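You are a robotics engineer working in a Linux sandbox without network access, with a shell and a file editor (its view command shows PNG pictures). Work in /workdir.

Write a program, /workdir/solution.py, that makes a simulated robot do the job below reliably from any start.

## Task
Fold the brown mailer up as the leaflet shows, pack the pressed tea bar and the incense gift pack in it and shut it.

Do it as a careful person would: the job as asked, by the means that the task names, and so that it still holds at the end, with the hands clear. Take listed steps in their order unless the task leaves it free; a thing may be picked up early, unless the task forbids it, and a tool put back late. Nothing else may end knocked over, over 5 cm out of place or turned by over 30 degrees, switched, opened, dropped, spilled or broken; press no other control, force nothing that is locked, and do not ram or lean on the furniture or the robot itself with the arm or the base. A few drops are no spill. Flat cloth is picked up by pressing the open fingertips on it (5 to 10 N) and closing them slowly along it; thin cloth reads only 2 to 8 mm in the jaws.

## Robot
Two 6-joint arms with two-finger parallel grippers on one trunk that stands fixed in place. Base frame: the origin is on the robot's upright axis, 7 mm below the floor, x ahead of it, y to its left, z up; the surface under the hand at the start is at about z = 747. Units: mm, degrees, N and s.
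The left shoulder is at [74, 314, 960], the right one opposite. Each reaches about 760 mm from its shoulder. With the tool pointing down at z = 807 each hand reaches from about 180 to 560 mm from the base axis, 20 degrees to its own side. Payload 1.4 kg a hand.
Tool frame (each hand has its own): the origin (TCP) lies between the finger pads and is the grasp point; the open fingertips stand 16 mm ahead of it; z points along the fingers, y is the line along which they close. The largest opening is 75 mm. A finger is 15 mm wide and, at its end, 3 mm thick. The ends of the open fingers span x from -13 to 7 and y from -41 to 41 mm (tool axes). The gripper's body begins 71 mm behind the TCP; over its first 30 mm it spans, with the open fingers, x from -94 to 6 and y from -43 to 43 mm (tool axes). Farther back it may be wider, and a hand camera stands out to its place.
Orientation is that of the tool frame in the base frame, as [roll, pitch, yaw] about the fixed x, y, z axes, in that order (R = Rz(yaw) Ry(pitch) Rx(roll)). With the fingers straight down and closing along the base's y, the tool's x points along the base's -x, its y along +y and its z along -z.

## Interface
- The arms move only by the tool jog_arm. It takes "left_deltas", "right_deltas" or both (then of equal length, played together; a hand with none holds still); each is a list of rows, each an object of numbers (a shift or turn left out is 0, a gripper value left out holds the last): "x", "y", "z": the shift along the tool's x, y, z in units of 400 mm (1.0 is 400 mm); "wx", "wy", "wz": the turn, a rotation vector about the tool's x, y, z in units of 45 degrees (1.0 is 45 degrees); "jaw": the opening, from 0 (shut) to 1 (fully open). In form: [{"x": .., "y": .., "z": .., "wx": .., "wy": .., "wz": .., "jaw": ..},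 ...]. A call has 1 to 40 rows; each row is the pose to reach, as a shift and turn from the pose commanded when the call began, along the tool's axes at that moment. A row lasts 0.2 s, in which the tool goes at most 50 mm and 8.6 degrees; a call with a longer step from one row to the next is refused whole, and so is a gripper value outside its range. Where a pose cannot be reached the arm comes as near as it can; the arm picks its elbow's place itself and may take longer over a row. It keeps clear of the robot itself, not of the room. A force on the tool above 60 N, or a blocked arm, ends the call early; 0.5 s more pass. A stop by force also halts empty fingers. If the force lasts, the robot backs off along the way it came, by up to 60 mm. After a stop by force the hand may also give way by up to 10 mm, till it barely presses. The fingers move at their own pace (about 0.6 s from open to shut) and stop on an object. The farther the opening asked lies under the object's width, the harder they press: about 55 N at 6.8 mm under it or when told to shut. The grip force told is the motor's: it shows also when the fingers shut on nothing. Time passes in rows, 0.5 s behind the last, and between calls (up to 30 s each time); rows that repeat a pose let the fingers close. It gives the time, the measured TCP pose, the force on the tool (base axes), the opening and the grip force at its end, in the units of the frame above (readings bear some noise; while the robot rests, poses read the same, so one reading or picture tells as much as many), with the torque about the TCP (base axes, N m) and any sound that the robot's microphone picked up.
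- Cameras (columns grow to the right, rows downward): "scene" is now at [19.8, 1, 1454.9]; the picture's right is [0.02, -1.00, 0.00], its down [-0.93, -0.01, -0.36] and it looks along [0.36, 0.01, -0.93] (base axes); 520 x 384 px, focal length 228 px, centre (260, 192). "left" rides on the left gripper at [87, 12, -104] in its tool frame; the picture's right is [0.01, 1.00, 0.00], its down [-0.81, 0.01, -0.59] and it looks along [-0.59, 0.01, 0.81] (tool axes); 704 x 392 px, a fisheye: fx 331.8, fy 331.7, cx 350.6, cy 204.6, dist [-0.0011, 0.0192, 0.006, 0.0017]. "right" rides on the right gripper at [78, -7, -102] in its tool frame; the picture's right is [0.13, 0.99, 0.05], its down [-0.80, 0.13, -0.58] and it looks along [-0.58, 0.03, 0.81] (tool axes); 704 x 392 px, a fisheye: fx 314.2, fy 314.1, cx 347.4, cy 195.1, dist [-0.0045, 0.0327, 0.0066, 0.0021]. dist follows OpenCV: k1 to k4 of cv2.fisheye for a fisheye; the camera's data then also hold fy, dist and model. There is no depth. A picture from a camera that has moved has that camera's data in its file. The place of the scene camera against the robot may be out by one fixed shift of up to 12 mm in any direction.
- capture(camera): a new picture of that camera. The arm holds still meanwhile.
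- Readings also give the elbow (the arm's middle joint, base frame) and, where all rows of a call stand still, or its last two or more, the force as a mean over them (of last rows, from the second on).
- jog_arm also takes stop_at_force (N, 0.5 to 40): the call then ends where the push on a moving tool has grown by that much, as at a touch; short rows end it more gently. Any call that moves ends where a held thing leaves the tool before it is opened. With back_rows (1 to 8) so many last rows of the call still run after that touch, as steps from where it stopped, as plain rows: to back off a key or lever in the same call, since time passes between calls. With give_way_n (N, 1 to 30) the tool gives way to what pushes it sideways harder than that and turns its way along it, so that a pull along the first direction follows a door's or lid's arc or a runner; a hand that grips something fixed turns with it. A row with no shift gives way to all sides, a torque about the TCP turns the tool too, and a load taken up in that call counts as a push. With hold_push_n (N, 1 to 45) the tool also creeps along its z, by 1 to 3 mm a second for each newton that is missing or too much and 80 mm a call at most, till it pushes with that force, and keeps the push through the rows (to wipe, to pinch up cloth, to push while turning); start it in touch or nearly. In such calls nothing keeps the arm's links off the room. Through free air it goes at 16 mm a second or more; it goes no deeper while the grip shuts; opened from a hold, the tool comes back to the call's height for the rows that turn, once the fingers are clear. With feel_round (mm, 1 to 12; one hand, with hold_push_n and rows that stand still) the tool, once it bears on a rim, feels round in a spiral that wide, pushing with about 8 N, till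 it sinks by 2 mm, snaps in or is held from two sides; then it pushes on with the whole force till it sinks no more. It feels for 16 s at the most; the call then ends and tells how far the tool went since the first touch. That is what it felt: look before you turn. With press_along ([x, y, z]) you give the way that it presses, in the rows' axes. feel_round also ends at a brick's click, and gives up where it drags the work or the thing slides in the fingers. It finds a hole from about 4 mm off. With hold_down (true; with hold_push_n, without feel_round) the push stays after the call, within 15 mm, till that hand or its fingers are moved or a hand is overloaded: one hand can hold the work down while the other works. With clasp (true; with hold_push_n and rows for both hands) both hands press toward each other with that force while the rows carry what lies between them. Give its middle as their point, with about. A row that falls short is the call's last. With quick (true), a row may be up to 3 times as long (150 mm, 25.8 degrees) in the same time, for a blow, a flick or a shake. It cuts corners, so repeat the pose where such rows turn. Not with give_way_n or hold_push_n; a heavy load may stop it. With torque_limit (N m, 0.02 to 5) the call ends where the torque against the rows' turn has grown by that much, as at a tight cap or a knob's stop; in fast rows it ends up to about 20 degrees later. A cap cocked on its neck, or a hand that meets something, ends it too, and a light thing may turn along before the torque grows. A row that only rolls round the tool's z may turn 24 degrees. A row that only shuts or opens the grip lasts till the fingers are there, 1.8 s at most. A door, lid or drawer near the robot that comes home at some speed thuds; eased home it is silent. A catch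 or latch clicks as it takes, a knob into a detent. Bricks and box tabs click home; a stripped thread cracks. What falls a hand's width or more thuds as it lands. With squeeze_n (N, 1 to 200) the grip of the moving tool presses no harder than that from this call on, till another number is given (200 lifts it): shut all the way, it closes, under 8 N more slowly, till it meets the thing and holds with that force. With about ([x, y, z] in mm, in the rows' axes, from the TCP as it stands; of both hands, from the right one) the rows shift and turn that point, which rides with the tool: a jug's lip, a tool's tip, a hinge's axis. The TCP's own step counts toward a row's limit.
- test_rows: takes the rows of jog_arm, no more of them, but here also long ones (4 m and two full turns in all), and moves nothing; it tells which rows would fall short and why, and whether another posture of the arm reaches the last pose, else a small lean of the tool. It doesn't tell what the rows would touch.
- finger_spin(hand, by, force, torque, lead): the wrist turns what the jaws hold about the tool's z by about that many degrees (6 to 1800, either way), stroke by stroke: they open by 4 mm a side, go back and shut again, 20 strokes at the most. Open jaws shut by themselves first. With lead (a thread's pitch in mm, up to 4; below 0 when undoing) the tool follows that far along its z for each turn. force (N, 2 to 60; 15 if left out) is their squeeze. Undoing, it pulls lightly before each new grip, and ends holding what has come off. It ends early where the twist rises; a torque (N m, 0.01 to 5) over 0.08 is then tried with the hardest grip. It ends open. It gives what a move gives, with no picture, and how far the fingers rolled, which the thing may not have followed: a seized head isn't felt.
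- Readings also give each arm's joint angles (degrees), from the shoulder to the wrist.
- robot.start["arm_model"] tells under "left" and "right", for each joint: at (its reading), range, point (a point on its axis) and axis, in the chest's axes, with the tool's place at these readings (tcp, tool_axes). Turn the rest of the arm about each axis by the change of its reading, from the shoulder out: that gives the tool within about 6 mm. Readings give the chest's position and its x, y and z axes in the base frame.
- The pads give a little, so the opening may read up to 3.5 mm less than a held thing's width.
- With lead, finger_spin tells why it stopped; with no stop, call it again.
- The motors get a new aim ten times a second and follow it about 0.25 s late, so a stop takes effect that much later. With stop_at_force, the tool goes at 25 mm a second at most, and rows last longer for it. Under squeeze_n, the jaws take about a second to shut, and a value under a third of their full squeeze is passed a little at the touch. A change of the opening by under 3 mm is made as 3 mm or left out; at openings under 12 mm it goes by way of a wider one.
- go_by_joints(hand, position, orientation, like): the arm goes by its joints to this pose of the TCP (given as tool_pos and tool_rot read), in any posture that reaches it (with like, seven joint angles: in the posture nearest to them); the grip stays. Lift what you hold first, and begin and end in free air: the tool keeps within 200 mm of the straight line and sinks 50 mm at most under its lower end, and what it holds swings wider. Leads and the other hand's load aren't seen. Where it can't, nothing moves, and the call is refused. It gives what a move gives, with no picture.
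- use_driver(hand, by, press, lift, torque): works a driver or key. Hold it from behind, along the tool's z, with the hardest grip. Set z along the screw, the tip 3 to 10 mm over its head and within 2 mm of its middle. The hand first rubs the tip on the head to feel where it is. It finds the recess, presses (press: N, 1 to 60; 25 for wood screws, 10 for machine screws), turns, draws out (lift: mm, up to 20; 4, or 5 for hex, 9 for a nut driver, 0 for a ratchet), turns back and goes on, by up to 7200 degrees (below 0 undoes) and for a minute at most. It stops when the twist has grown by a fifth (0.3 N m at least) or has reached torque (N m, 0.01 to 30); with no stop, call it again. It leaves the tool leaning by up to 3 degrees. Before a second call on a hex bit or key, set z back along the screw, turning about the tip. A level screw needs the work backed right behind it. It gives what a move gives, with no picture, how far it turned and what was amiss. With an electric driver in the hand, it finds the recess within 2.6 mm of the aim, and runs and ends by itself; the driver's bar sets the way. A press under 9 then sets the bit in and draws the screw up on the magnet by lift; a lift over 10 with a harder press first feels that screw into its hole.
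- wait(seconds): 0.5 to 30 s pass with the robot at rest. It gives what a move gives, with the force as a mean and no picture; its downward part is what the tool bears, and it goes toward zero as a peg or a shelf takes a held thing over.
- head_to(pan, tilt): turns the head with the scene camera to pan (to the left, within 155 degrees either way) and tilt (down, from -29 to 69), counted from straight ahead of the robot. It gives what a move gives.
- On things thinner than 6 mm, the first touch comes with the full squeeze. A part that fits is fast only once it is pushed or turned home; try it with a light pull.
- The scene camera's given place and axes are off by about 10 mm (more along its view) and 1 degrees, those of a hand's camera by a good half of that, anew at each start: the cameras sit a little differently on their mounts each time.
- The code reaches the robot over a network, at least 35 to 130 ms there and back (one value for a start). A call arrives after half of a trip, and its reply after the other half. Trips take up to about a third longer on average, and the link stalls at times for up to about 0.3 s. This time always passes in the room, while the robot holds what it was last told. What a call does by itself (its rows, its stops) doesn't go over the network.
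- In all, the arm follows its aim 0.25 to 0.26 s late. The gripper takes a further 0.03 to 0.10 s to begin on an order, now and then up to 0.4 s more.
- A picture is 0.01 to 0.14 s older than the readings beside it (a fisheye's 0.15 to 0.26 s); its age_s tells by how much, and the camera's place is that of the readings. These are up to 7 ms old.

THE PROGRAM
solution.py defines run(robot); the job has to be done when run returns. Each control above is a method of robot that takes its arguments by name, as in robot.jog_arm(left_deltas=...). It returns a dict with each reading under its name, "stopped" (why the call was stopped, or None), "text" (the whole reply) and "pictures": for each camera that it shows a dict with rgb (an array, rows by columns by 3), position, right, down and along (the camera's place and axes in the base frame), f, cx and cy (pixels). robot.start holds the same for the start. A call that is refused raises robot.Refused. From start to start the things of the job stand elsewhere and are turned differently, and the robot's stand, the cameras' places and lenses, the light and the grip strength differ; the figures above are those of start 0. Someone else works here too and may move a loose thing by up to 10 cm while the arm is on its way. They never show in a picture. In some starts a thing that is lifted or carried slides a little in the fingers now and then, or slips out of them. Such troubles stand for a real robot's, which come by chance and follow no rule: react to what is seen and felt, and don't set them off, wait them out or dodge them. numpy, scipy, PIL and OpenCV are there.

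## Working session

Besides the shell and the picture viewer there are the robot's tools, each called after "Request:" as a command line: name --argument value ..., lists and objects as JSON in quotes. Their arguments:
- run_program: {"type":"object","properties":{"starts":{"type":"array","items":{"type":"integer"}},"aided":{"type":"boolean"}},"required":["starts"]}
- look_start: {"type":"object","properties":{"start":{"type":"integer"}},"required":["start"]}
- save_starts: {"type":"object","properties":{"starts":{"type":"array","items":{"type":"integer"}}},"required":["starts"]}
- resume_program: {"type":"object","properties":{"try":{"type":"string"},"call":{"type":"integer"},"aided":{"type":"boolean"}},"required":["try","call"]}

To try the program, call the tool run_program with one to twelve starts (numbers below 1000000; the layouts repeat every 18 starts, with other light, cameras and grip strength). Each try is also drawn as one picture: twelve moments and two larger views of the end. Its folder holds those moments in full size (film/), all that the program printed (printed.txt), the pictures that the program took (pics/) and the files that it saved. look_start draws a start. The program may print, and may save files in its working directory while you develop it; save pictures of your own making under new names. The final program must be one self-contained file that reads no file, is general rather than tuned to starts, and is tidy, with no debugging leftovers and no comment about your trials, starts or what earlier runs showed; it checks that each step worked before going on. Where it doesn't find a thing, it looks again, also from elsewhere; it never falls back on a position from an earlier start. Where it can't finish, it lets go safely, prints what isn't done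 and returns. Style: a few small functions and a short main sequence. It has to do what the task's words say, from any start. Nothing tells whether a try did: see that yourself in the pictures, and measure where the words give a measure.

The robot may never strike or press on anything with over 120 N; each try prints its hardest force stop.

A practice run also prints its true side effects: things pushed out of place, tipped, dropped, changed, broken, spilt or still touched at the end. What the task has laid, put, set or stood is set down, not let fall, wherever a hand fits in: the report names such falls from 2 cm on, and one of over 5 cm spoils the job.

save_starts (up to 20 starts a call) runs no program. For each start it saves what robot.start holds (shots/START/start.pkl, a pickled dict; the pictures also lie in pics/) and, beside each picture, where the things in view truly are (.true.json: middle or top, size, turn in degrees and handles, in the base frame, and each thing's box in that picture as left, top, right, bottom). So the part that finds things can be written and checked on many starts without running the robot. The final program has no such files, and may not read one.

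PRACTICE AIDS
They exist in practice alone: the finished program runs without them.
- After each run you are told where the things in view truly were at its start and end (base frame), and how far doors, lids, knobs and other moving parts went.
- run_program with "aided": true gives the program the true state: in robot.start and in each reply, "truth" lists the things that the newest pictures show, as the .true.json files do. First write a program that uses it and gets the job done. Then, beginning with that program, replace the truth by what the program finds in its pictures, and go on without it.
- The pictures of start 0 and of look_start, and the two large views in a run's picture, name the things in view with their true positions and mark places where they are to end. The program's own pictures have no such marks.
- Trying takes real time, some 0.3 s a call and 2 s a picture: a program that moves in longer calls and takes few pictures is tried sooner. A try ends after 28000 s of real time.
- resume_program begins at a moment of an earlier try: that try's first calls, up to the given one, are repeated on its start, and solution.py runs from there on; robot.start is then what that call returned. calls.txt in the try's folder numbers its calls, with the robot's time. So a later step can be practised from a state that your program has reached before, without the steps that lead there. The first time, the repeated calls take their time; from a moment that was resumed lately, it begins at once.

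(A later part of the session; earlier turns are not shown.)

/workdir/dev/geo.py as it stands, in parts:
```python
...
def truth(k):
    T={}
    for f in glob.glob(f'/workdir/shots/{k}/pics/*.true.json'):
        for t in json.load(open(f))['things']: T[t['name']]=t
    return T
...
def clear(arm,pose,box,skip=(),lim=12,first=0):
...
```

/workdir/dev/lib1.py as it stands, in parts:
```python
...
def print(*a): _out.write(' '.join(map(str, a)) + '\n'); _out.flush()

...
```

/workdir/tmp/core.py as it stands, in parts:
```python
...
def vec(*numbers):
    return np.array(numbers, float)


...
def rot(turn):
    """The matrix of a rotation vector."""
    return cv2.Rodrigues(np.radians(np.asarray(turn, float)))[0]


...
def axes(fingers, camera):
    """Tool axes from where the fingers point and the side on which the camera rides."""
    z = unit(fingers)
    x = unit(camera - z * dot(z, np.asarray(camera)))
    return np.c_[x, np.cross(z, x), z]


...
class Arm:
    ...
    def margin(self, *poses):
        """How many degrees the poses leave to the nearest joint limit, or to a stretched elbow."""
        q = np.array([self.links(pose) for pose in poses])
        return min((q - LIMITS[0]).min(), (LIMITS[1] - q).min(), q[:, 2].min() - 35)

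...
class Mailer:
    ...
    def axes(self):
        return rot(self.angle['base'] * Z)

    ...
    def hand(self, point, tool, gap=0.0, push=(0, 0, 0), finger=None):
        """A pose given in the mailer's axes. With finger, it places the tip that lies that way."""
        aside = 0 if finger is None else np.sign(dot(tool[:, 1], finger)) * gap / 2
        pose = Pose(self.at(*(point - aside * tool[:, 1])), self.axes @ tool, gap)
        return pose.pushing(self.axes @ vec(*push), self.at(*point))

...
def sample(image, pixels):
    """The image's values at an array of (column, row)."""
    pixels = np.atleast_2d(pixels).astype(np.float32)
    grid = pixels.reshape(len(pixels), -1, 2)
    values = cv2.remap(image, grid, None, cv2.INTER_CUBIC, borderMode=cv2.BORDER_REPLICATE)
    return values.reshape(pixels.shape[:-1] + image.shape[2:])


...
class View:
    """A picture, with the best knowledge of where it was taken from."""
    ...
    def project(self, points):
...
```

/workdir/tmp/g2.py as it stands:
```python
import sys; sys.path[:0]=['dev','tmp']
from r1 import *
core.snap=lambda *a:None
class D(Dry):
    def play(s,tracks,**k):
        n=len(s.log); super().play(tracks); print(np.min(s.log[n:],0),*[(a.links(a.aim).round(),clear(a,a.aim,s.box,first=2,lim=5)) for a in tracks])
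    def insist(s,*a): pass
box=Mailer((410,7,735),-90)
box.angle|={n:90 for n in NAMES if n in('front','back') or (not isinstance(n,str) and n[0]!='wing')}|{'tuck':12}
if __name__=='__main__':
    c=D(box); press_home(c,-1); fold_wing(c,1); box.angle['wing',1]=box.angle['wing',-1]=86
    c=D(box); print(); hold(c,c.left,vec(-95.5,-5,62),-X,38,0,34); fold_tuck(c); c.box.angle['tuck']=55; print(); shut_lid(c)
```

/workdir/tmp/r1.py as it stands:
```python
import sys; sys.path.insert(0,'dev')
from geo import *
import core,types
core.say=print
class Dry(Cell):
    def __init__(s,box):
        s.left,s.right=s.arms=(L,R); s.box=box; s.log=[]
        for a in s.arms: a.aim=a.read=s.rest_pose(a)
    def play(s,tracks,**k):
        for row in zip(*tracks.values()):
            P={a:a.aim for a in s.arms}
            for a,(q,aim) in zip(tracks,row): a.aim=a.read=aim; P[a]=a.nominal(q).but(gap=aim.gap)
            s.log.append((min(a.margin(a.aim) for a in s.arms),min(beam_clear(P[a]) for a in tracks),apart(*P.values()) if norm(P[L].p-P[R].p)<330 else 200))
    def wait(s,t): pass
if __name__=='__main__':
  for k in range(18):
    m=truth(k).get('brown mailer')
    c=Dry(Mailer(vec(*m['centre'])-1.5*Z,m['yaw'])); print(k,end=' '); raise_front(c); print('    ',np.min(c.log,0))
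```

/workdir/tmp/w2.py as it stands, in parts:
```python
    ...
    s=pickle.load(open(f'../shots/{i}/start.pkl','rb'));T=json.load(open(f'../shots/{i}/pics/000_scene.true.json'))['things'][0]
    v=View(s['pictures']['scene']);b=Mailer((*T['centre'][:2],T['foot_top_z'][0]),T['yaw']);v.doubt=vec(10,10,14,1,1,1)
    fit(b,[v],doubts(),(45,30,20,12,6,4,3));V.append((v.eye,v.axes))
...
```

```bash
cd /workdir && cat tmp/g3.py; cat > tmp/g4.py <<'E'
import sys; sys.path[:0]=['dev','tmp']
from g2 import *
for ox in (410,390):
  box.origin=vec(ox,0,735)
  for v,fw,gap in ((26,16,52),(26,20,52),(-22,-8,42),(-22,-3,42)):
    for u,ln in ((55,15),(55,22),(62,15),(62,19),(68,13)):
        tool=rot(fw*X)@rot(ln*Y)@axes(-Z,X)
        p=box.hand(vec(u,v,12+abs(fw)*.35),tool,gap)
        print(ox,v,fw,u,ln,round(R.margin(p)),clear(R,p,box,skip=('base',),lim=14))
E
python3 tmp/g4.py
```

```text
import sys; sys.path[:0]=['dev','tmp']
from g2 import *
box.angle|={('wing',1):86,('wing',-1):86}
H=box.hand(vec(-95,-10,62),leaning(box,-X,48,0))
print('holder',L.links(H),clear(L,H,box))
for cam in (1,-1):
  for lam in (0,15,30,47):
    print('cam',cam,'lam',lam)
    for T,Ld in ((12,0),(45,5),(75,5),(90,5),(100,5)):
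        b=box.folded({'tuck':T,'lid':Ld}); p=box.hand(b.on('tuck',30,217.6+18),rot((T+Ld)*X)@rot(lam*Y)@axes(-Z,cam*X))
        A=np.vstack(arm_parts(R,p)[1:]); bd=norm(np.maximum(np.maximum(vec(0,-420,830)-A,A-vec(170,420,890)),0)).min()
        print('  ',T,R.links(p).round(),'m%.0f beam%.0f/%.0f apart%.0f'%(R.margin(p),beam_clear(p),bd,apart(p,H)),clear(R,p,b,first=2,lim=5))
410 26 16 55 15 63 f+/front:12 f+/front earR:12 f+/topR:9 f+/innerR:9 f-/back:-3 f-/lid:-5 f-/wingR:0 body/lid:3 body/front earR:13 body/topR:9 body/innerR:9 body/wingR:2 motor/tuck:-19
410 26 16 55 22 61 f+/front:12 f+/front earR:5 f+/outerR:7 f+/topR:1 f+/innerR:1 f-/back:-4 f-/lid:-5 f-/back earR:13 f-/topR:9 f-/innerR:9 f-/wingR:-5 body/lid:2 body/front earR:8 body/outerR:7 body/topR:7 body/innerR:7 body/wingR:2 motor/tuck:-18
410 26 16 62 15 62 f+/front:12 f+/front earR:6 f+/outerR:9 f+/topR:3 f+/innerR:3 f-/back:-3 f-/lid:-5 f-/back earR:13 f-/topR:9 f-/innerR:9 f-/wingR:-4 body/lid:3 body/front earR:11 body/outerR:9 body/topR:9 body/innerR:11 body/wingR:3 motor/tuck:-20
410 26 16 62 19 61 f+/front:12 f+/front earR:2 f+/back earR:12 f+/outerR:4 f+/topR:-2 f+/innerR:-2 f-/back:-3 f-/lid:-5 f-/back earR:9 f-/outerR:11 f-/topR:5 f-/innerR:5 f-/wingR:-5 body/lid:3 body/front earR:10 body/outerR:8 body/topR:8 body/innerR:10 body/wingR:2 motor/tuck:-18
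410 26 16 68 13 62 f+/front:12 f+/front earR:3 f+/back earR:11 f+/outerR:6 f+/topR:-1 f+/innerR:-1 f-/back:-3 f-/lid:-4 f-/back earR:8 f-/outerR:11 f-/topR:5 f-/innerR:5 f-/wingR:-4 body/lid:3 body/front earR:13 body/outerR:10 body/topR:11 body/innerR:12 body/wingR:3 motor/tuck:-21
410 26 20 55 15 63 f+/front:7 f+/front earR:11 f+/topR:8 f+/innerR:8 f-/back:-1 f-/lid:0 f-/wingR:2 body/lid:7 body/front earR:12 body/topR:8 body/innerR:8 body/wingR:7 motor/tuck:-8
410 26 20 55 22 60 f+/front:7 f+/front earR:3 f+/outerR:6 f+/topR:0 f+/innerR:0 f-/back:-2 f-/lid:-1 f-/topR:10 f-/innerR:10 f-/wingR:-1 body/lid:6 body/front earR:5 body/outerR:6 body/topR:4 body/innerR:5 body/wingR:6 motor/tuck:-7
410 26 20 62 15 62 f+/front:7 f+/front earR:5 f+/outerR:8 f+/topR:2 f+/innerR:2 f-/back:-1 f-/lid:0 f-/back earR:13 f-/topR:9 f-/innerR:9 f-/wingR:0 body/lid:7 body/front earR:8 body/outerR:8 body/topR:8 body/innerR:8 body/wingR:7 motor/tuck:-8
410 26 20 62 19 61 f+/front:7 f+/front earR:1 f+/back earR:12 f+/outerR:3 f+/topR:-3 f+/innerR:-3 f-/back:-1 f-/lid:-1 f-/back earR:10 f-/outerR:12 f-/topR:6 f-/innerR:6 f-/wingR:-1 body/lid:7 body/front earR:8 body/outerR:6 body/topR:6 body/innerR:7 body/wingR:6 motor/tuck:-8
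410 26 20 68 13 62 f+/front:8 f+/front earR:2 f+/back earR:11 f+/outerR:5 f+/topR:-1 f+/innerR:-1 f-/back:-1 f-/lid:0 f-/back earR:9 f-/outerR:11 f-/topR:5 f-/innerR:5 f-/wingR:0 body/lid:8 body/front earR:10 body/outerR:8 body/topR:8 body/innerR:9 body/wingR:8 motor/tuck:-9
410 -22 -8 55 15 46 f+/front:-2 f+/topR:14 f+/innerR:14 f-/lid:12 f-/topR:11 f-/innerR:11 body/lid:8 body/tuck:11 body/topR:14 body/wingR:12 neck/tuck:1 wrist/tuck:5 motor/lid:3 motor/tuck:-27
410 -22 -8 55 22 52 f+/front:-2 f+/front earR:12 f+/outerR:13 f+/topR:7 f+/innerR:7 f-/lid:11 f-/back earR:8 f-/outerR:10 f-/topR:4 f-/innerR:4 body/lid:8 body/tuck:7 body/back earR:13 body/outerR:10 body/topR:11 body/innerR:13 body/wingR:12 neck/tuck:1 wrist/tuck:8 motor/lid:4 motor/tuck:-27
410 -22 -8 62 15 46 f+/front:-2 f+/front earR:11 f+/outerR:14 f+/topR:7 f+/innerR:7 f-/lid:12 f-/front earR:13 f-/back earR:9 f-/outerR:11 f-/topR:5 f-/innerR:5 body/lid:8 body/tuck:10 body/wingR:11 neck/tuck:1 wrist/tuck:5 motor/lid:3 motor/tuck:-26
410 -22 -8 62 19 50 f+/front:-2 f+/front earR:8 f+/outerR:10 f+/topR:4 f+/innerR:4 f-/lid:12 f-/front earR:11 f-/back earR:5 f-/outerR:7 f-/topR:1 f-/innerR:1 body/lid:8 body/tuck:8 body/outerR:14 body/topR:14 body/wingR:11 neck/tuck:1 wrist/tuck:7 motor/lid:3 motor/tuck:-26
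410 -22 -8 68 13 44 f+/front:-1 f+/front earR:7 f+/outerR:10 f+/topR:3 f+/innerR:3 f-/lid:13 f-/front earR:9 f-/back earR:5 f-/outerR:7 f-/topR:1 f-/innerR:1 body/lid:9 body/tuck:13 body/wingR:11 neck/tuck:1 wrist/tuck:4 motor/lid:2 motor/tuck:-27
410 -22 -3 55 15 53 f+/front:-6 f+/topR:13 f+/innerR:13 f-/topR:12 f-/innerR:12 motor/lid:9 motor/tuck:-31
410 -22 -3 55 22 60 f+/front:-7 f+/front earR:10 f+/outerR:12 f+/topR:6 f+/innerR:6 f-/front earR:14 f-/back earR:9 f-/outerR:11 f-/topR:5 f-/innerR:5 body/outerR:14 body/topR:13 motor/lid:11 motor/tuck:-29
410 -22 -3 62 15 54 f+/front:-6 f+/front earR:10 f+/outerR:13 f+/topR:6 f+/innerR:6 f-/front earR:13 f-/back earR:10 f-/outerR:12 f-/topR:6 f-/innerR:6 motor/lid:9 motor/tuck:-31
410 -22 -3 62 19 57 f+/front:-7 f+/front earR:7 f+/outerR:9 f+/topR:3 f+/innerR:3 f-/front earR:10 f-/back earR:6 f-/outerR:8 f-/topR:2 f-/innerR:2 motor/lid:10 motor/tuck:-29
410 -22 -3 68 13 52 f+/front:-6 f+/front earR:6 f+/outerR:9 f+/topR:3 f+/innerR:3 f-/front earR:9 f-/back earR:6 f-/outerR:8 f-/topR:2 f-/innerR:2 motor/lid:7 motor/tuck:-30
390 26 16 55 15 64 f+/front:12 f+/front earR:12 f+/topR:9 f+/innerR:9 f-/back:-3 f-/lid:-5 f-/wingR:0 body/lid:3 body/front earR:13 body/topR:9 body/innerR:9 body/wingR:2 motor/tuck:-19
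390 26 16 55 22 59 f+/front:12 f+/front earR:5 f+/outerR:7 f+/topR:1 f+/innerR:1 f-/back:-4 f-/lid:-5 f-/back earR:13 f-/topR:9 f-/innerR:9 f-/wingR:-5 body/lid:2 body/front earR:8 body/outerR:7 body/topR:7 body/innerR:7 body/wingR:2 motor/tuck:-16
390 26 16 62 15 63 f+/front:12 f+/front earR:6 f+/outerR:9 f+/topR:3 f+/innerR:3 f-/back:-3 f-/lid:-5 f-/back earR:13 f-/topR:9 f-/innerR:9 f-/wingR:-4 body/lid:3 body/front earR:11 body/outerR:9 body/topR:9 body/innerR:11 body/wingR:3 motor/tuck:-19
390 26 16 62 19 60 f+/front:12 f+/front earR:2 f+/back earR:12 f+/outerR:4 f+/topR:-2 f+/innerR:-2 f-/back:-3 f-/lid:-5 f-/back earR:9 f-/outerR:11 f-/topR:5 f-/innerR:5 f-/wingR:-5 body/lid:3 body/front earR:10 body/outerR:8 body/topR:8 body/innerR:10 body/wingR:2 motor/tuck:-17
390 26 16 68 13 64 f+/front:12 f+/front earR:3 f+/back earR:11 f+/outerR:6 f+/topR:-1 f+/innerR:-1 f-/back:-3 f-/lid:-4 f-/back earR:8 f-/outerR:11 f-/topR:5 f-/innerR:5 f-/wingR:-4 body/lid:3 body/front earR:13 body/outerR:10 body/topR:11 body/innerR:12 body/wingR:3 motor/tuck:-20
390 26 20 55 15 60 f+/front:7 f+/front earR:11 f+/topR:8 f+/innerR:8 f-/back:-1 f-/lid:0 f-/wingR:2 body/lid:7 body/front earR:12 body/topR:8 body/innerR:8 body/wingR:7 motor/tuck:-7
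390 26 20 55 22 55 f+/front:7 f+/front earR:3 f+/outerR:6 f+/topR:0 f+/innerR:0 f-/back:-2 f-/lid:-1 f-/topR:10 f-/innerR:10 f-/wingR:-1 body/lid:6 body/front earR:5 body/outerR:6 body/topR:4 body/innerR:5 body/wingR:6 motor/tuck:-6
390 26 20 62 15 59 f+/front:7 f+/front earR:5 f+/outerR:8 f+/topR:2 f+/innerR:2 f-/back:-1 f-/lid:0 f-/back earR:13 f-/topR:9 f-/innerR:9 f-/wingR:0 body/lid:7 body/front earR:8 body/outerR:8 body/topR:8 body/innerR:8 body/wingR:7 motor/tuck:-7
390 26 20 62 19 56 f+/front:7 f+/front earR:1 f+/back earR:12 f+/outerR:3 f+/topR:-3 f+/innerR:-3 f-/back:-1 f-/lid:-1 f-/back earR:10 f-/outerR:12 f-/topR:6 f-/innerR:6 f-/wingR:-1 body/lid:7 body/front earR:8 body/outerR:6 body/topR:6 body/innerR:7 body/wingR:6 motor/tuck:-7
390 26 20 68 13 60 f+/front:8 f+/front earR:2 f+/back earR:11 f+/outerR:5 f+/topR:-1 f+/innerR:-1 f-/back:-1 f-/lid:0 f-/back earR:9 f-/outerR:11 f-/topR:5 f-/innerR:5 f-/wingR:0 body/lid:8 body/front earR:10 body/outerR:8 body/topR:8 body/innerR:9 body/wingR:8 motor/tuck:-8
390 -22 -8 55 15 49 f+/front:-2 f+/topR:14 f+/innerR:14 f-/lid:12 f-/topR:11 f-/innerR:11 body/lid:8 body/tuck:11 body/topR:14 body/wingR:12 neck/tuck:1 wrist/tuck:5 motor/lid:3 motor/tuck:-27
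390 -22 -8 55 22 55 f+/front:-2 f+/front earR:12 f+/outerR:13 f+/topR:7 f+/innerR:7 f-/lid:11 f-/back earR:8 f-/outerR:10 f-/topR:4 f-/innerR:4 body/lid:8 body/tuck:7 body/back earR:13 body/outerR:10 body/topR:11 body/innerR:13 body/wingR:12 neck/tuck:1 wrist/tuck:8 motor/lid:5 motor/tuck:-27
390 -22 -8 62 15 49 f+/front:-2 f+/front earR:11 f+/outerR:14 f+/topR:7 f+/innerR:7 f-/lid:12 f-/front earR:13 f-/back earR:9 f-/outerR:11 f-/topR:5 f-/innerR:5 body/lid:8 body/tuck:10 body/wingR:11 neck/tuck:1 wrist/tuck:5 motor/lid:3 motor/tuck:-27
390 -22 -8 62 19 53 f+/front:-2 f+/front earR:8 f+/outerR:10 f+/topR:4 f+/innerR:4 f-/lid:12 f-/front earR:11 f-/back earR:5 f-/outerR:7 f-/topR:1 f-/innerR:1 body/lid:8 body/tuck:8 body/outerR:14 body/topR:14 body/wingR:11 neck/tuck:1 wrist/tuck:7 motor/lid:4 motor/tuck:-27
390 -22 -8 68 13 48 f+/front:-1 f+/front earR:7 f+/outerR:10 f+/topR:3 f+/innerR:3 f-/lid:13 f-/front earR:9 f-/back earR:5 f-/outerR:7 f-/topR:1 f-/innerR:1 body/lid:9 body/tuck:13 body/wingR:11 neck/tuck:1 wrist/tuck:4 motor/lid:2 motor/tuck:-28
390 -22 -3 55 15 56 f+/front:-6 f+/topR:13 f+/innerR:13 f-/topR:12 f-/innerR:12 motor/lid:10 motor/tuck:-30
390 -22 -3 55 22 63 f+/front:-7 f+/front earR:10 f+/outerR:12 f+/topR:6 f+/innerR:6 f-/front earR:14 f-/back earR:9 f-/outerR:11 f-/topR:5 f-/innerR:5 body/outerR:14 body/topR:13 motor/lid:13 motor/tuck:-30
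390 -22 -3 62 15 56 f+/front:-6 f+/front earR:10 f+/outerR:13 f+/topR:6 f+/innerR:6 f-/front earR:13 f-/back earR:10 f-/outerR:12 f-/topR:6 f-/innerR:6 motor/lid:10 motor/tuck:-30
390 -22 -3 62 19 60 f+/front:-7 f+/front earR:7 f+/outerR:9 f+/topR:3 f+/innerR:3 f-/front earR:10 f-/back earR:6 f-/outerR:8 f-/topR:2 f-/innerR:2 motor/lid:11 motor/tuck:-30
390 -22 -3 68 13 55 f+/front:-6 f+/front earR:6 f+/outerR:9 f+/topR:3 f+/innerR:3 f-/front earR:9 f-/back earR:6 f-/outerR:8 f-/topR:2 f-/innerR:2 motor/lid:8 motor/tuck:-30
```

```bash
cd /workdir && cat > tmp/g4.py <<'E'
import sys; sys.path[:0]=['dev','tmp']
from g2 import *
for ox in (400,):
  box.origin=vec(ox,0,735)
  for v,fw,gap in ((24,18,52),(-22,-8,42),(-16,-3,42),(4,4,52),(10,20,52)):
    for u,ln in ((-20,-8),(-20,0),(-30,0),(-36,0),(-42,8)):
        tool=rot(fw*X)@rot(ln*Y)@axes(-Z,X)
        p=box.hand(vec(u,v,12+abs(fw)*.35),tool,gap)
        print(ox,v,fw,u,ln,round(R.margin(p)),clear(R,p,box,skip=('base',('front ear',-1),('back ear',-1),('top',-1),('outer',-1)),lim=14))
E
python3 tmp/g4.py
```

```text
400 24 18 -20 -8 26 f+/front:8 f+/innerL:-5 f-/back:-1 f-/lid:-1 f-/innerL:10 f-/wingL:-2 body/lid:6 body/innerL:7 body/wingL:5
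400 24 18 -20 0 41 f+/front:10 f+/innerL:6 f-/back:1 f-/lid:1 f-/wingL:1 body/lid:8 body/innerL:14 body/wingL:8 motor/tuck:14
400 24 18 -30 0 37 f+/front:10 f+/innerL:0 f-/back:1 f-/lid:1 f-/innerL:13 f-/wingL:1 body/lid:8 body/innerL:14 body/wingL:8
400 24 18 -36 0 35 f+/front:10 f+/innerL:-3 f-/back:1 f-/lid:1 f-/innerL:10 f-/wingL:1 body/lid:8 body/innerL:14 body/wingL:8
400 24 18 -42 8 45 f+/front:9 f+/innerL:2 f-/back:1 f-/lid:1 f-/innerL:13 f-/wingL:3 body/lid:7 body/wingL:10
400 -22 -8 -20 -8 -10 f+/front:-3 f+/innerL:7 f-/innerL:0 body/lid:11 body/innerL:13 body/wingL:12 neck/tuck:1 wrist/tuck:10 motor/wingL:-1
400 -22 -8 -20 0 16 f+/front:-1 f-/innerL:12 body/lid:11 body/wingL:11 neck/tuck:1 wrist/tuck:4 motor/lid:2 motor/tuck:-8 motor/wingL:4
400 -22 -8 -30 0 10 f+/front:-1 f+/innerL:10 f-/innerL:5 body/lid:11 body/wingL:11 neck/tuck:1 wrist/tuck:5 motor/lid:7 motor/tuck:1 motor/wingL:8
400 -22 -8 -36 0 7 f+/front:-1 f+/innerL:6 f-/innerL:1 body/lid:11 body/wingL:11 neck/tuck:1 wrist/tuck:6 motor/lid:13 motor/tuck:7 motor/wingL:10
400 -22 -8 -42 8 22 f+/front:-1 f+/innerL:10 f-/lid:13 f-/innerL:6 f-/wingL:13 body/lid:10 body/wingL:10 neck/tuck:1 wrist/tuck:5 motor/lid:9 motor/tuck:-13 motor/wingL:13
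400 -16 -3 -20 -8 4 f+/front:-2 f+/innerL:5 f-/innerL:2 neck/tuck:13 motor/wingL:6
400 -16 -3 -20 0 23 f+/front:0 f-/innerL:14 neck/tuck:13 wrist/tuck:14 motor/lid:8 motor/tuck:-4 motor/wingL:11
400 -16 -3 -30 0 18 f+/front:0 f+/innerL:9 f-/innerL:7 neck/tuck:13 motor/lid:12 motor/tuck:5
400 -16 -3 -36 0 15 f+/front:0 f+/innerL:4 f-/innerL:2 neck/tuck:13 motor/tuck:11
400 -16 -3 -42 8 28 f+/front:0 f+/innerL:9 f-/innerL:7 neck/tuck:13 motor/tuck:-8
400 4 4 -20 -8 10 f+/front:4 f+/innerL:2 f-/back:5 f-/lid:1 f-/innerL:5 f-/wingL:1 body/lid:8 body/wingL:8 motor/wingL:12
400 4 4 -20 0 27 f+/front:7 f+/innerL:14 f-/back:8 f-/lid:2 f-/wingL:2 body/lid:8 body/wingL:8 motor/lid:13 motor/tuck:-4
400 4 4 -30 0 23 f+/front:7 f+/innerL:6 f-/back:8 f-/lid:2 f-/innerL:9 f-/wingL:2 body/lid:8 body/wingL:8 motor/tuck:6
400 4 4 -36 0 20 f+/front:7 f+/innerL:2 f-/back:8 f-/lid:2 f-/innerL:5 f-/wingL:2 body/lid:8 body/wingL:8 motor/tuck:12
400 4 4 -42 8 32 f+/front:7 f+/innerL:7 f-/back:7 f-/lid:2 f-/innerL:10 f-/wingL:2 body/lid:8 body/wingL:9 motor/tuck:-6
400 10 20 -20 -8 33 f+/front:-7 f+/innerL:-5 f-/innerL:11 body/front:6 body/innerL:8
400 10 20 -20 0 46 f+/front:-4 f+/innerL:8
400 10 20 -30 0 43 f+/front:-4 f+/innerL:0 f-/innerL:14
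400 10 20 -36 0 41 f+/front:-4 f+/innerL:-4 f-/innerL:10
400 10 20 -42 8 51 f+/front:-4 f+/innerL:2 f-/innerL:13 body/front:12
```

```bash
cd /workdir && ls shots | tr '\n' ' '; python3 - <<'E'
import pickle,cv2,numpy as np
ims=[]
for k in range(18):
    s=pickle.load(open(f'shots/{k}/start.pkl','rb')); a=s['pictures']['scene']['rgb'][60:290,60:460,::-1].copy(); cv2.putText(a,str(k),(5,20),0,.6,(0,255,255),2); ims.append(a)
ims+= [ims[0]*0]*2
cv2.imwrite('tmp/a.png',np.vstack([np.hstack(ims[i:i+4]) for i in range(0,20,4)]))
E
```

```text
0 1 10 11 12 13 14 15 16 17 2 3 4 5 6 7 8 9 
```

View /workdir/tmp/a.png

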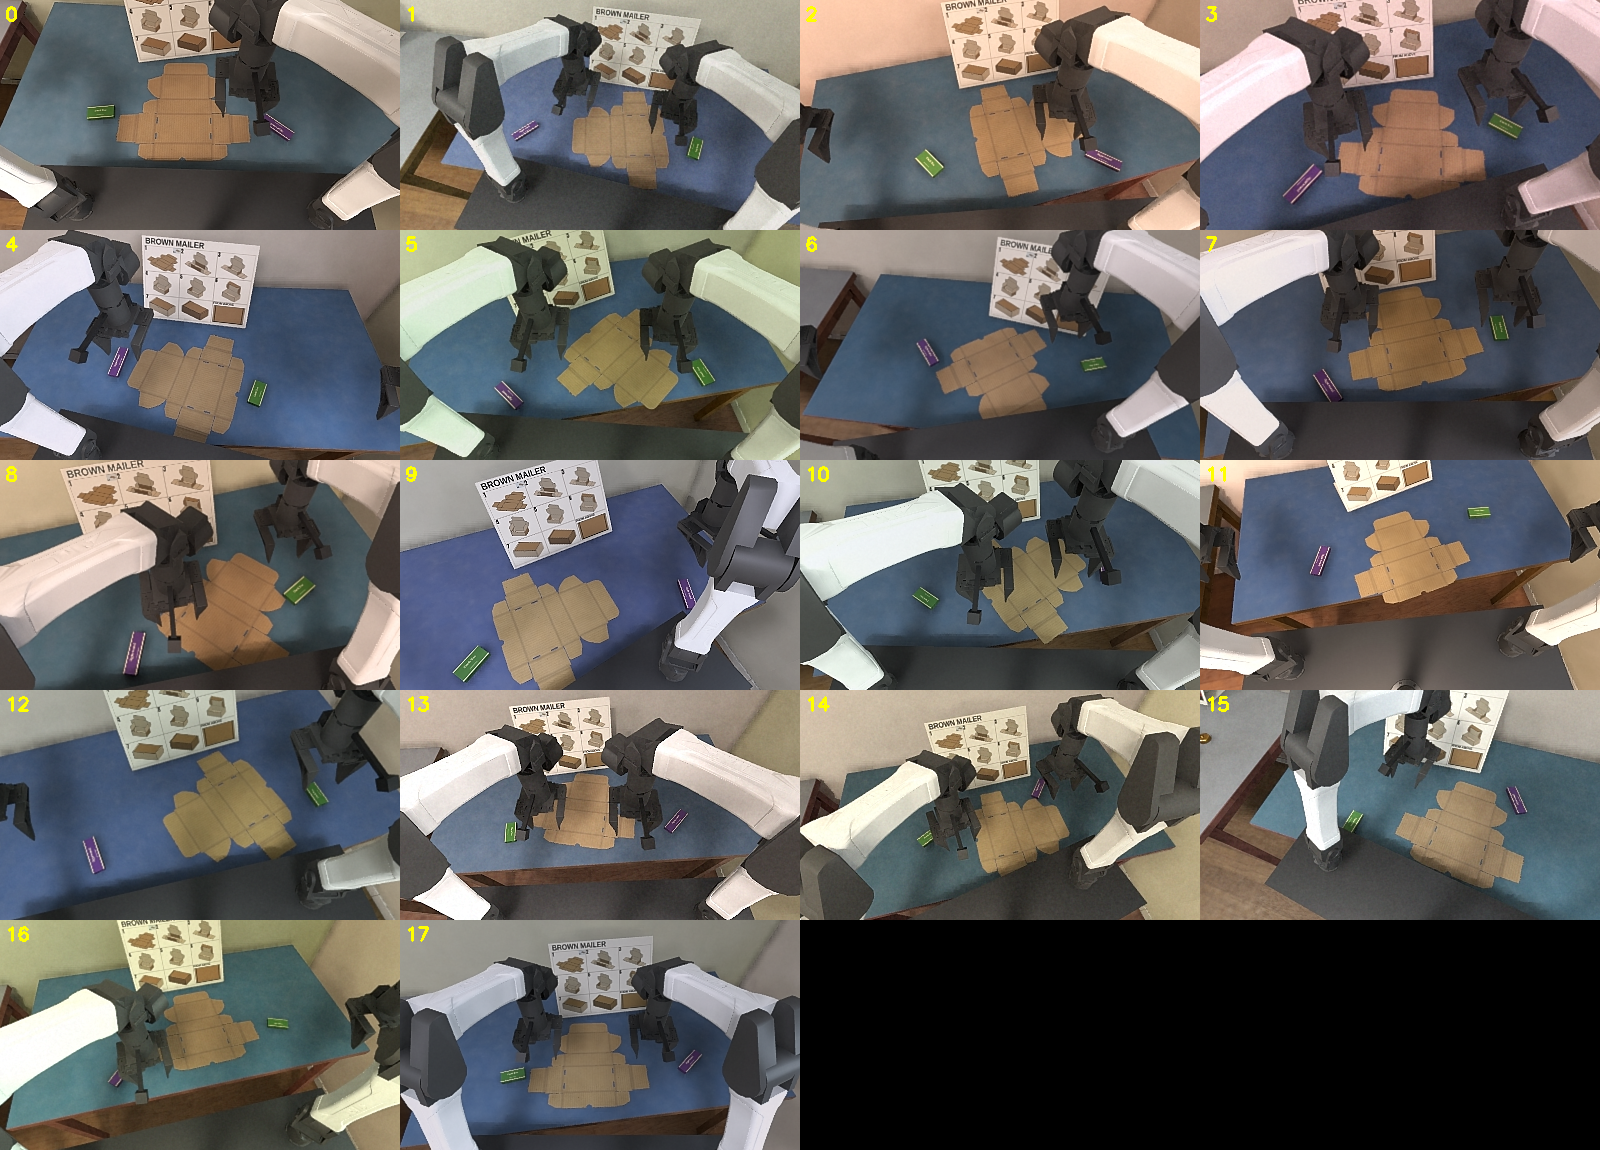

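```bash
cd /workdir && cat > tmp/m1.py <<'E'
import sys; sys.path[:0]=['dev','tmp']
from geo import *
ims=[]
for k in range(18):
    s=pickle.load(open(f'shots/{k}/start.pkl','rb')); v=View(s['pictures']['scene']); z=truth(k)['brown mailer']['foot_top_z'][0]
    y,x=np.meshgrid(np.arange(700,-700,-3.5),np.arange(850,50,-3.5))
    a=sample(v.rgb,v.project(np.dstack([x,y,x*0+z]))).clip(0,255).astype(np.uint8)[...,::-1].copy()
    P=lambda x,y:(int((700-y)/3.5),int((850-x)/3.5))
    cv2.circle(a,P(385,0),int(242/3.5),(0,0,255))
    for yy in (420,-420): cv2.circle(a,P(380,yy),int(65/3.5),(0,255,255))
    cv2.putText(a,str(k),(5,20),0,.6,(0,255,255),2); ims.append(a)
ims+= [ims[0]*0]*2
cv2.imwrite('tmp/a.png',np.vstack([np.hstack(ims[i:i+4]) for i in range(0,20,4)]))
E
python3 tmp/m1.py
```

```text
(no output)
```

View /workdir/tmp/a.png

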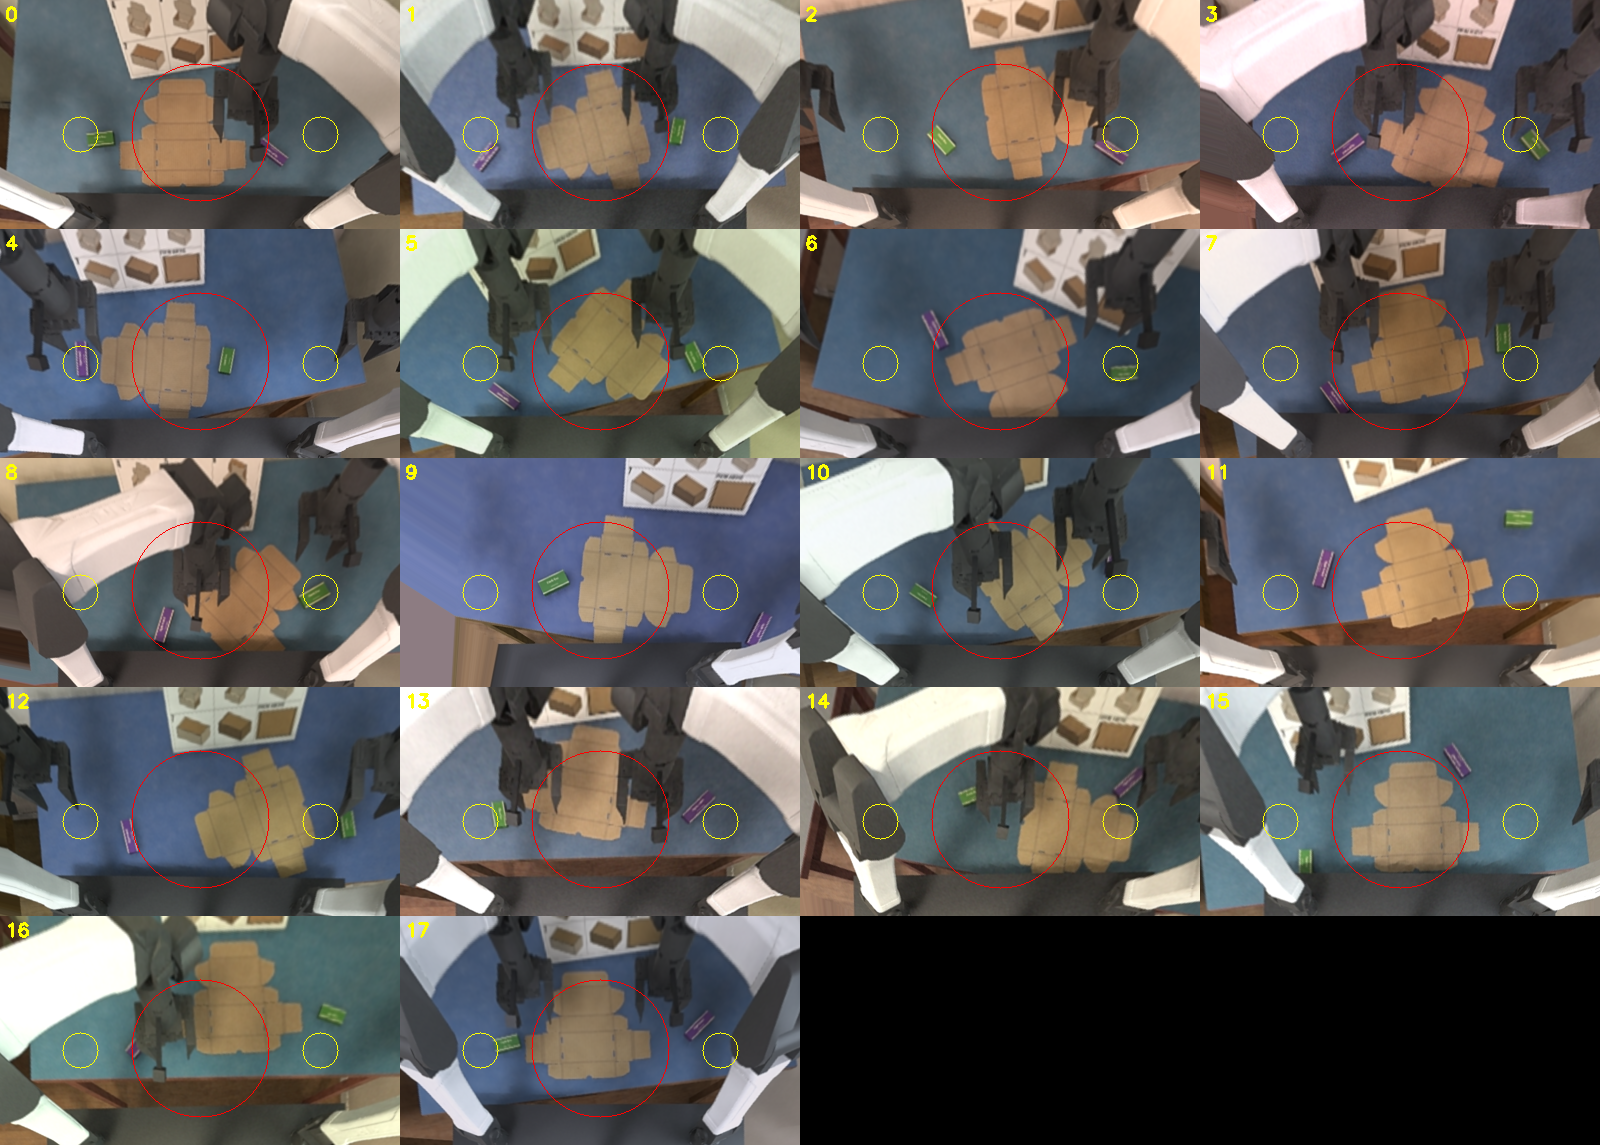

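```bash
cd /workdir && cat > tmp/m2.py <<'E'
import sys; sys.path[:0]=['dev','tmp']
from geo import *
ims=[]
for k in range(18):
    s=pickle.load(open(f'shots/{k}/start.pkl','rb')); T=truth(k); o=[]
    for cam,p in s['pictures'].items():
        v=View(p); l=np.log(v.rgb)
        for n,sc in (('pressed tea bar',l[...,1]-l[...,::2].max(2)),('incense gift pack',l[...,::2].min(2)-l[...,1])):
            t=T[n]; c=vec(*t['centre']); px=v.project(c[None])[0]
            if not(30<px[0]<l.shape[1]-30 and 30<px[1]<l.shape[0]-30): continue
            sm=cv2.GaussianBlur(sc,(0,0),2); x,y=px.astype(int); r=25 if cam=='scene' else 70
            w=sm[max(y-r,0):y+r,max(x-r,0):x+r]; rest=sm.copy(); rest[max(y-r,0):y+r,max(x-r,0):x+r]=-1
            o.append('%s/%s %.2f bg %.2f oth %.2f'%(cam[0],n[0],w.max(),np.median(w),rest.max()))
            if cam!='scene' and w.max()>.2:
                a=cv2.getRectSubPix(p['rgb'],(130,130),(float(x),float(y)))[...,::-1]; b=cv2.getRectSubPix((sc*300).clip(0,255).astype(np.uint8),(130,130),(float(x),float(y)))
                ims.append(np.vstack([a,np.dstack([b]*3)]))
    print(k,' | '.join(o))
ims=ims[:20]; ims+=[ims[0]*0]*(-len(ims)%10)
cv2.imwrite('tmp/a.png',np.vstack([np.hstack(ims[i:i+10]) for i in range(0,len(ims),10)]))
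E
python3 tmp/m2.py
```

```text
0 s/p 0.34 bg -0.06 oth 0.00 | s/i 0.43 bg -0.09 oth 0.02 | r/p 0.36 bg -0.08 oth 0.04 | r/i 0.42 bg -0.14 oth 0.03 | l/p 0.35 bg -0.06 oth 0.17
1 s/p 0.43 bg -0.20 oth 0.15 | s/i 0.23 bg -0.11 oth 0.00 | r/p 0.45 bg -0.25 oth 0.05 | l/p 0.60 bg -0.21 oth 0.09 | l/i 0.28 bg -0.17 oth 0.03
2 s/p 0.27 bg -0.06 oth -0.00 | s/i 0.37 bg -0.11 oth -0.01 | r/p 0.45 bg -0.09 oth 0.05 | r/i 0.29 bg -0.29 oth 0.04 | l/p 0.43 bg -0.13 oth 0.03
3 s/p 0.26 bg -0.20 oth -0.01 | s/i 0.52 bg -0.09 oth 0.07 | r/p 0.51 bg -0.30 oth 0.02 | r/i 0.43 bg -0.23 oth 0.02 | l/p 0.34 bg -0.18 oth 0.03 | l/i 0.45 bg -0.15 oth 0.03
4 s/p 0.41 bg -0.28 oth -0.02 | s/i 0.39 bg -0.15 oth 0.04 | r/p 0.58 bg -0.29 oth 0.03 | l/p 0.44 bg -0.19 oth 0.03 | l/i 0.49 bg -0.18 oth 0.02
5 s/p 0.49 bg -0.13 oth 0.14 | s/i 0.30 bg -0.27 oth -0.04 | r/p 0.43 bg -0.26 oth 0.03 | r/i 0.41 bg -0.17 oth 0.03 | l/p 0.44 bg -0.21 oth 0.01 | l/i 0.43 bg -0.18 oth -0.02
6 s/p 0.36 bg -0.19 oth 0.01 | s/i 0.35 bg -0.23 oth 0.04 | r/p 0.58 bg -0.17 oth 0.09 | r/i 0.25 bg -0.34 oth 0.02 | l/i 0.34 bg -0.26 oth 0.18
7 s/p 0.40 bg -0.15 oth -0.01 | s/i 0.53 bg -0.01 oth 0.05 | r/p 0.49 bg -0.15 oth 0.11 | l/p 0.53 bg -0.10 oth 0.07
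8 s/p 0.36 bg -0.05 oth 0.00 | s/i 0.45 bg -0.16 oth 0.28 | r/p 0.44 bg -0.05 oth 0.04 | l/p 0.50 bg -0.05 oth 0.08 | l/i 0.46 bg -0.23 oth 0.10
9 s/p 0.44 bg -0.35 oth 0.02 | s/i 0.33 bg -0.00 oth 0.02 | r/p 0.42 bg -0.28 oth 0.04 | r/i 0.35 bg -0.12 oth 0.03 | l/p 0.47 bg -0.24 oth 0.05
10 s/p 0.46 bg -0.17 oth 0.06 | s/i 0.08 bg -0.15 oth -0.02 | r/p 0.06 bg -0.13 oth 0.04 | r/i 0.36 bg -0.19 oth 0.02 | l/p 0.45 bg -0.26 oth 0.07 | l/i 0.31 bg -0.17 oth 0.04
11 s/p 0.26 bg -0.23 oth 0.00 | s/i 0.43 bg -0.14 oth 0.00 | r/p 0.39 bg -0.21 oth 0.04 | l/p 0.38 bg -0.24 oth 0.02 | l/i 0.49 bg -0.17 oth 0.01
12 s/p 0.46 bg -0.25 oth 0.07 | s/i 0.37 bg -0.21 oth -0.02 | r/p 0.53 bg -0.29 oth 0.05 | l/i 0.32 bg -0.24 oth 0.03
13 s/p 0.36 bg -0.13 oth 0.00 | s/i 0.38 bg -0.09 oth 0.01 | r/p 0.47 bg -0.15 oth 0.04 | r/i 0.43 bg -0.17 oth 0.01 | l/p 0.50 bg -0.25 oth -0.01 | l/i 0.54 bg -0.12 oth 0.07
14 s/p 0.30 bg -0.02 oth 0.03 | s/i 0.29 bg -0.19 oth -0.02 | r/p 0.29 bg -0.10 oth 0.03 | r/i 0.50 bg -0.13 oth 0.03 | l/p 0.41 bg -0.04 oth 0.06 | l/i 0.41 bg -0.19 oth 0.06
15 s/p 0.37 bg -0.01 oth 0.13 | s/i 0.29 bg -0.25 oth 0.01 | r/i -0.10 bg -0.15 oth 0.02 | l/i 0.45 bg -0.23 oth 0.04
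16 s/p 0.37 bg -0.00 oth 0.10 | s/i 0.31 bg -0.19 oth 0.00 | r/p 0.49 bg -0.10 oth 0.05 | l/p 0.37 bg -0.08 oth 0.05 | l/i 0.46 bg -0.26 oth 0.04
17 s/p 0.41 bg -0.26 oth 0.00 | s/i 0.33 bg -0.20 oth 0.02 | r/i 0.37 bg -0.22 oth 0.01 | l/p 0.56 bg -0.20 oth 0.09 | l/i 0.28 bg -0.31 oth 0.03
```

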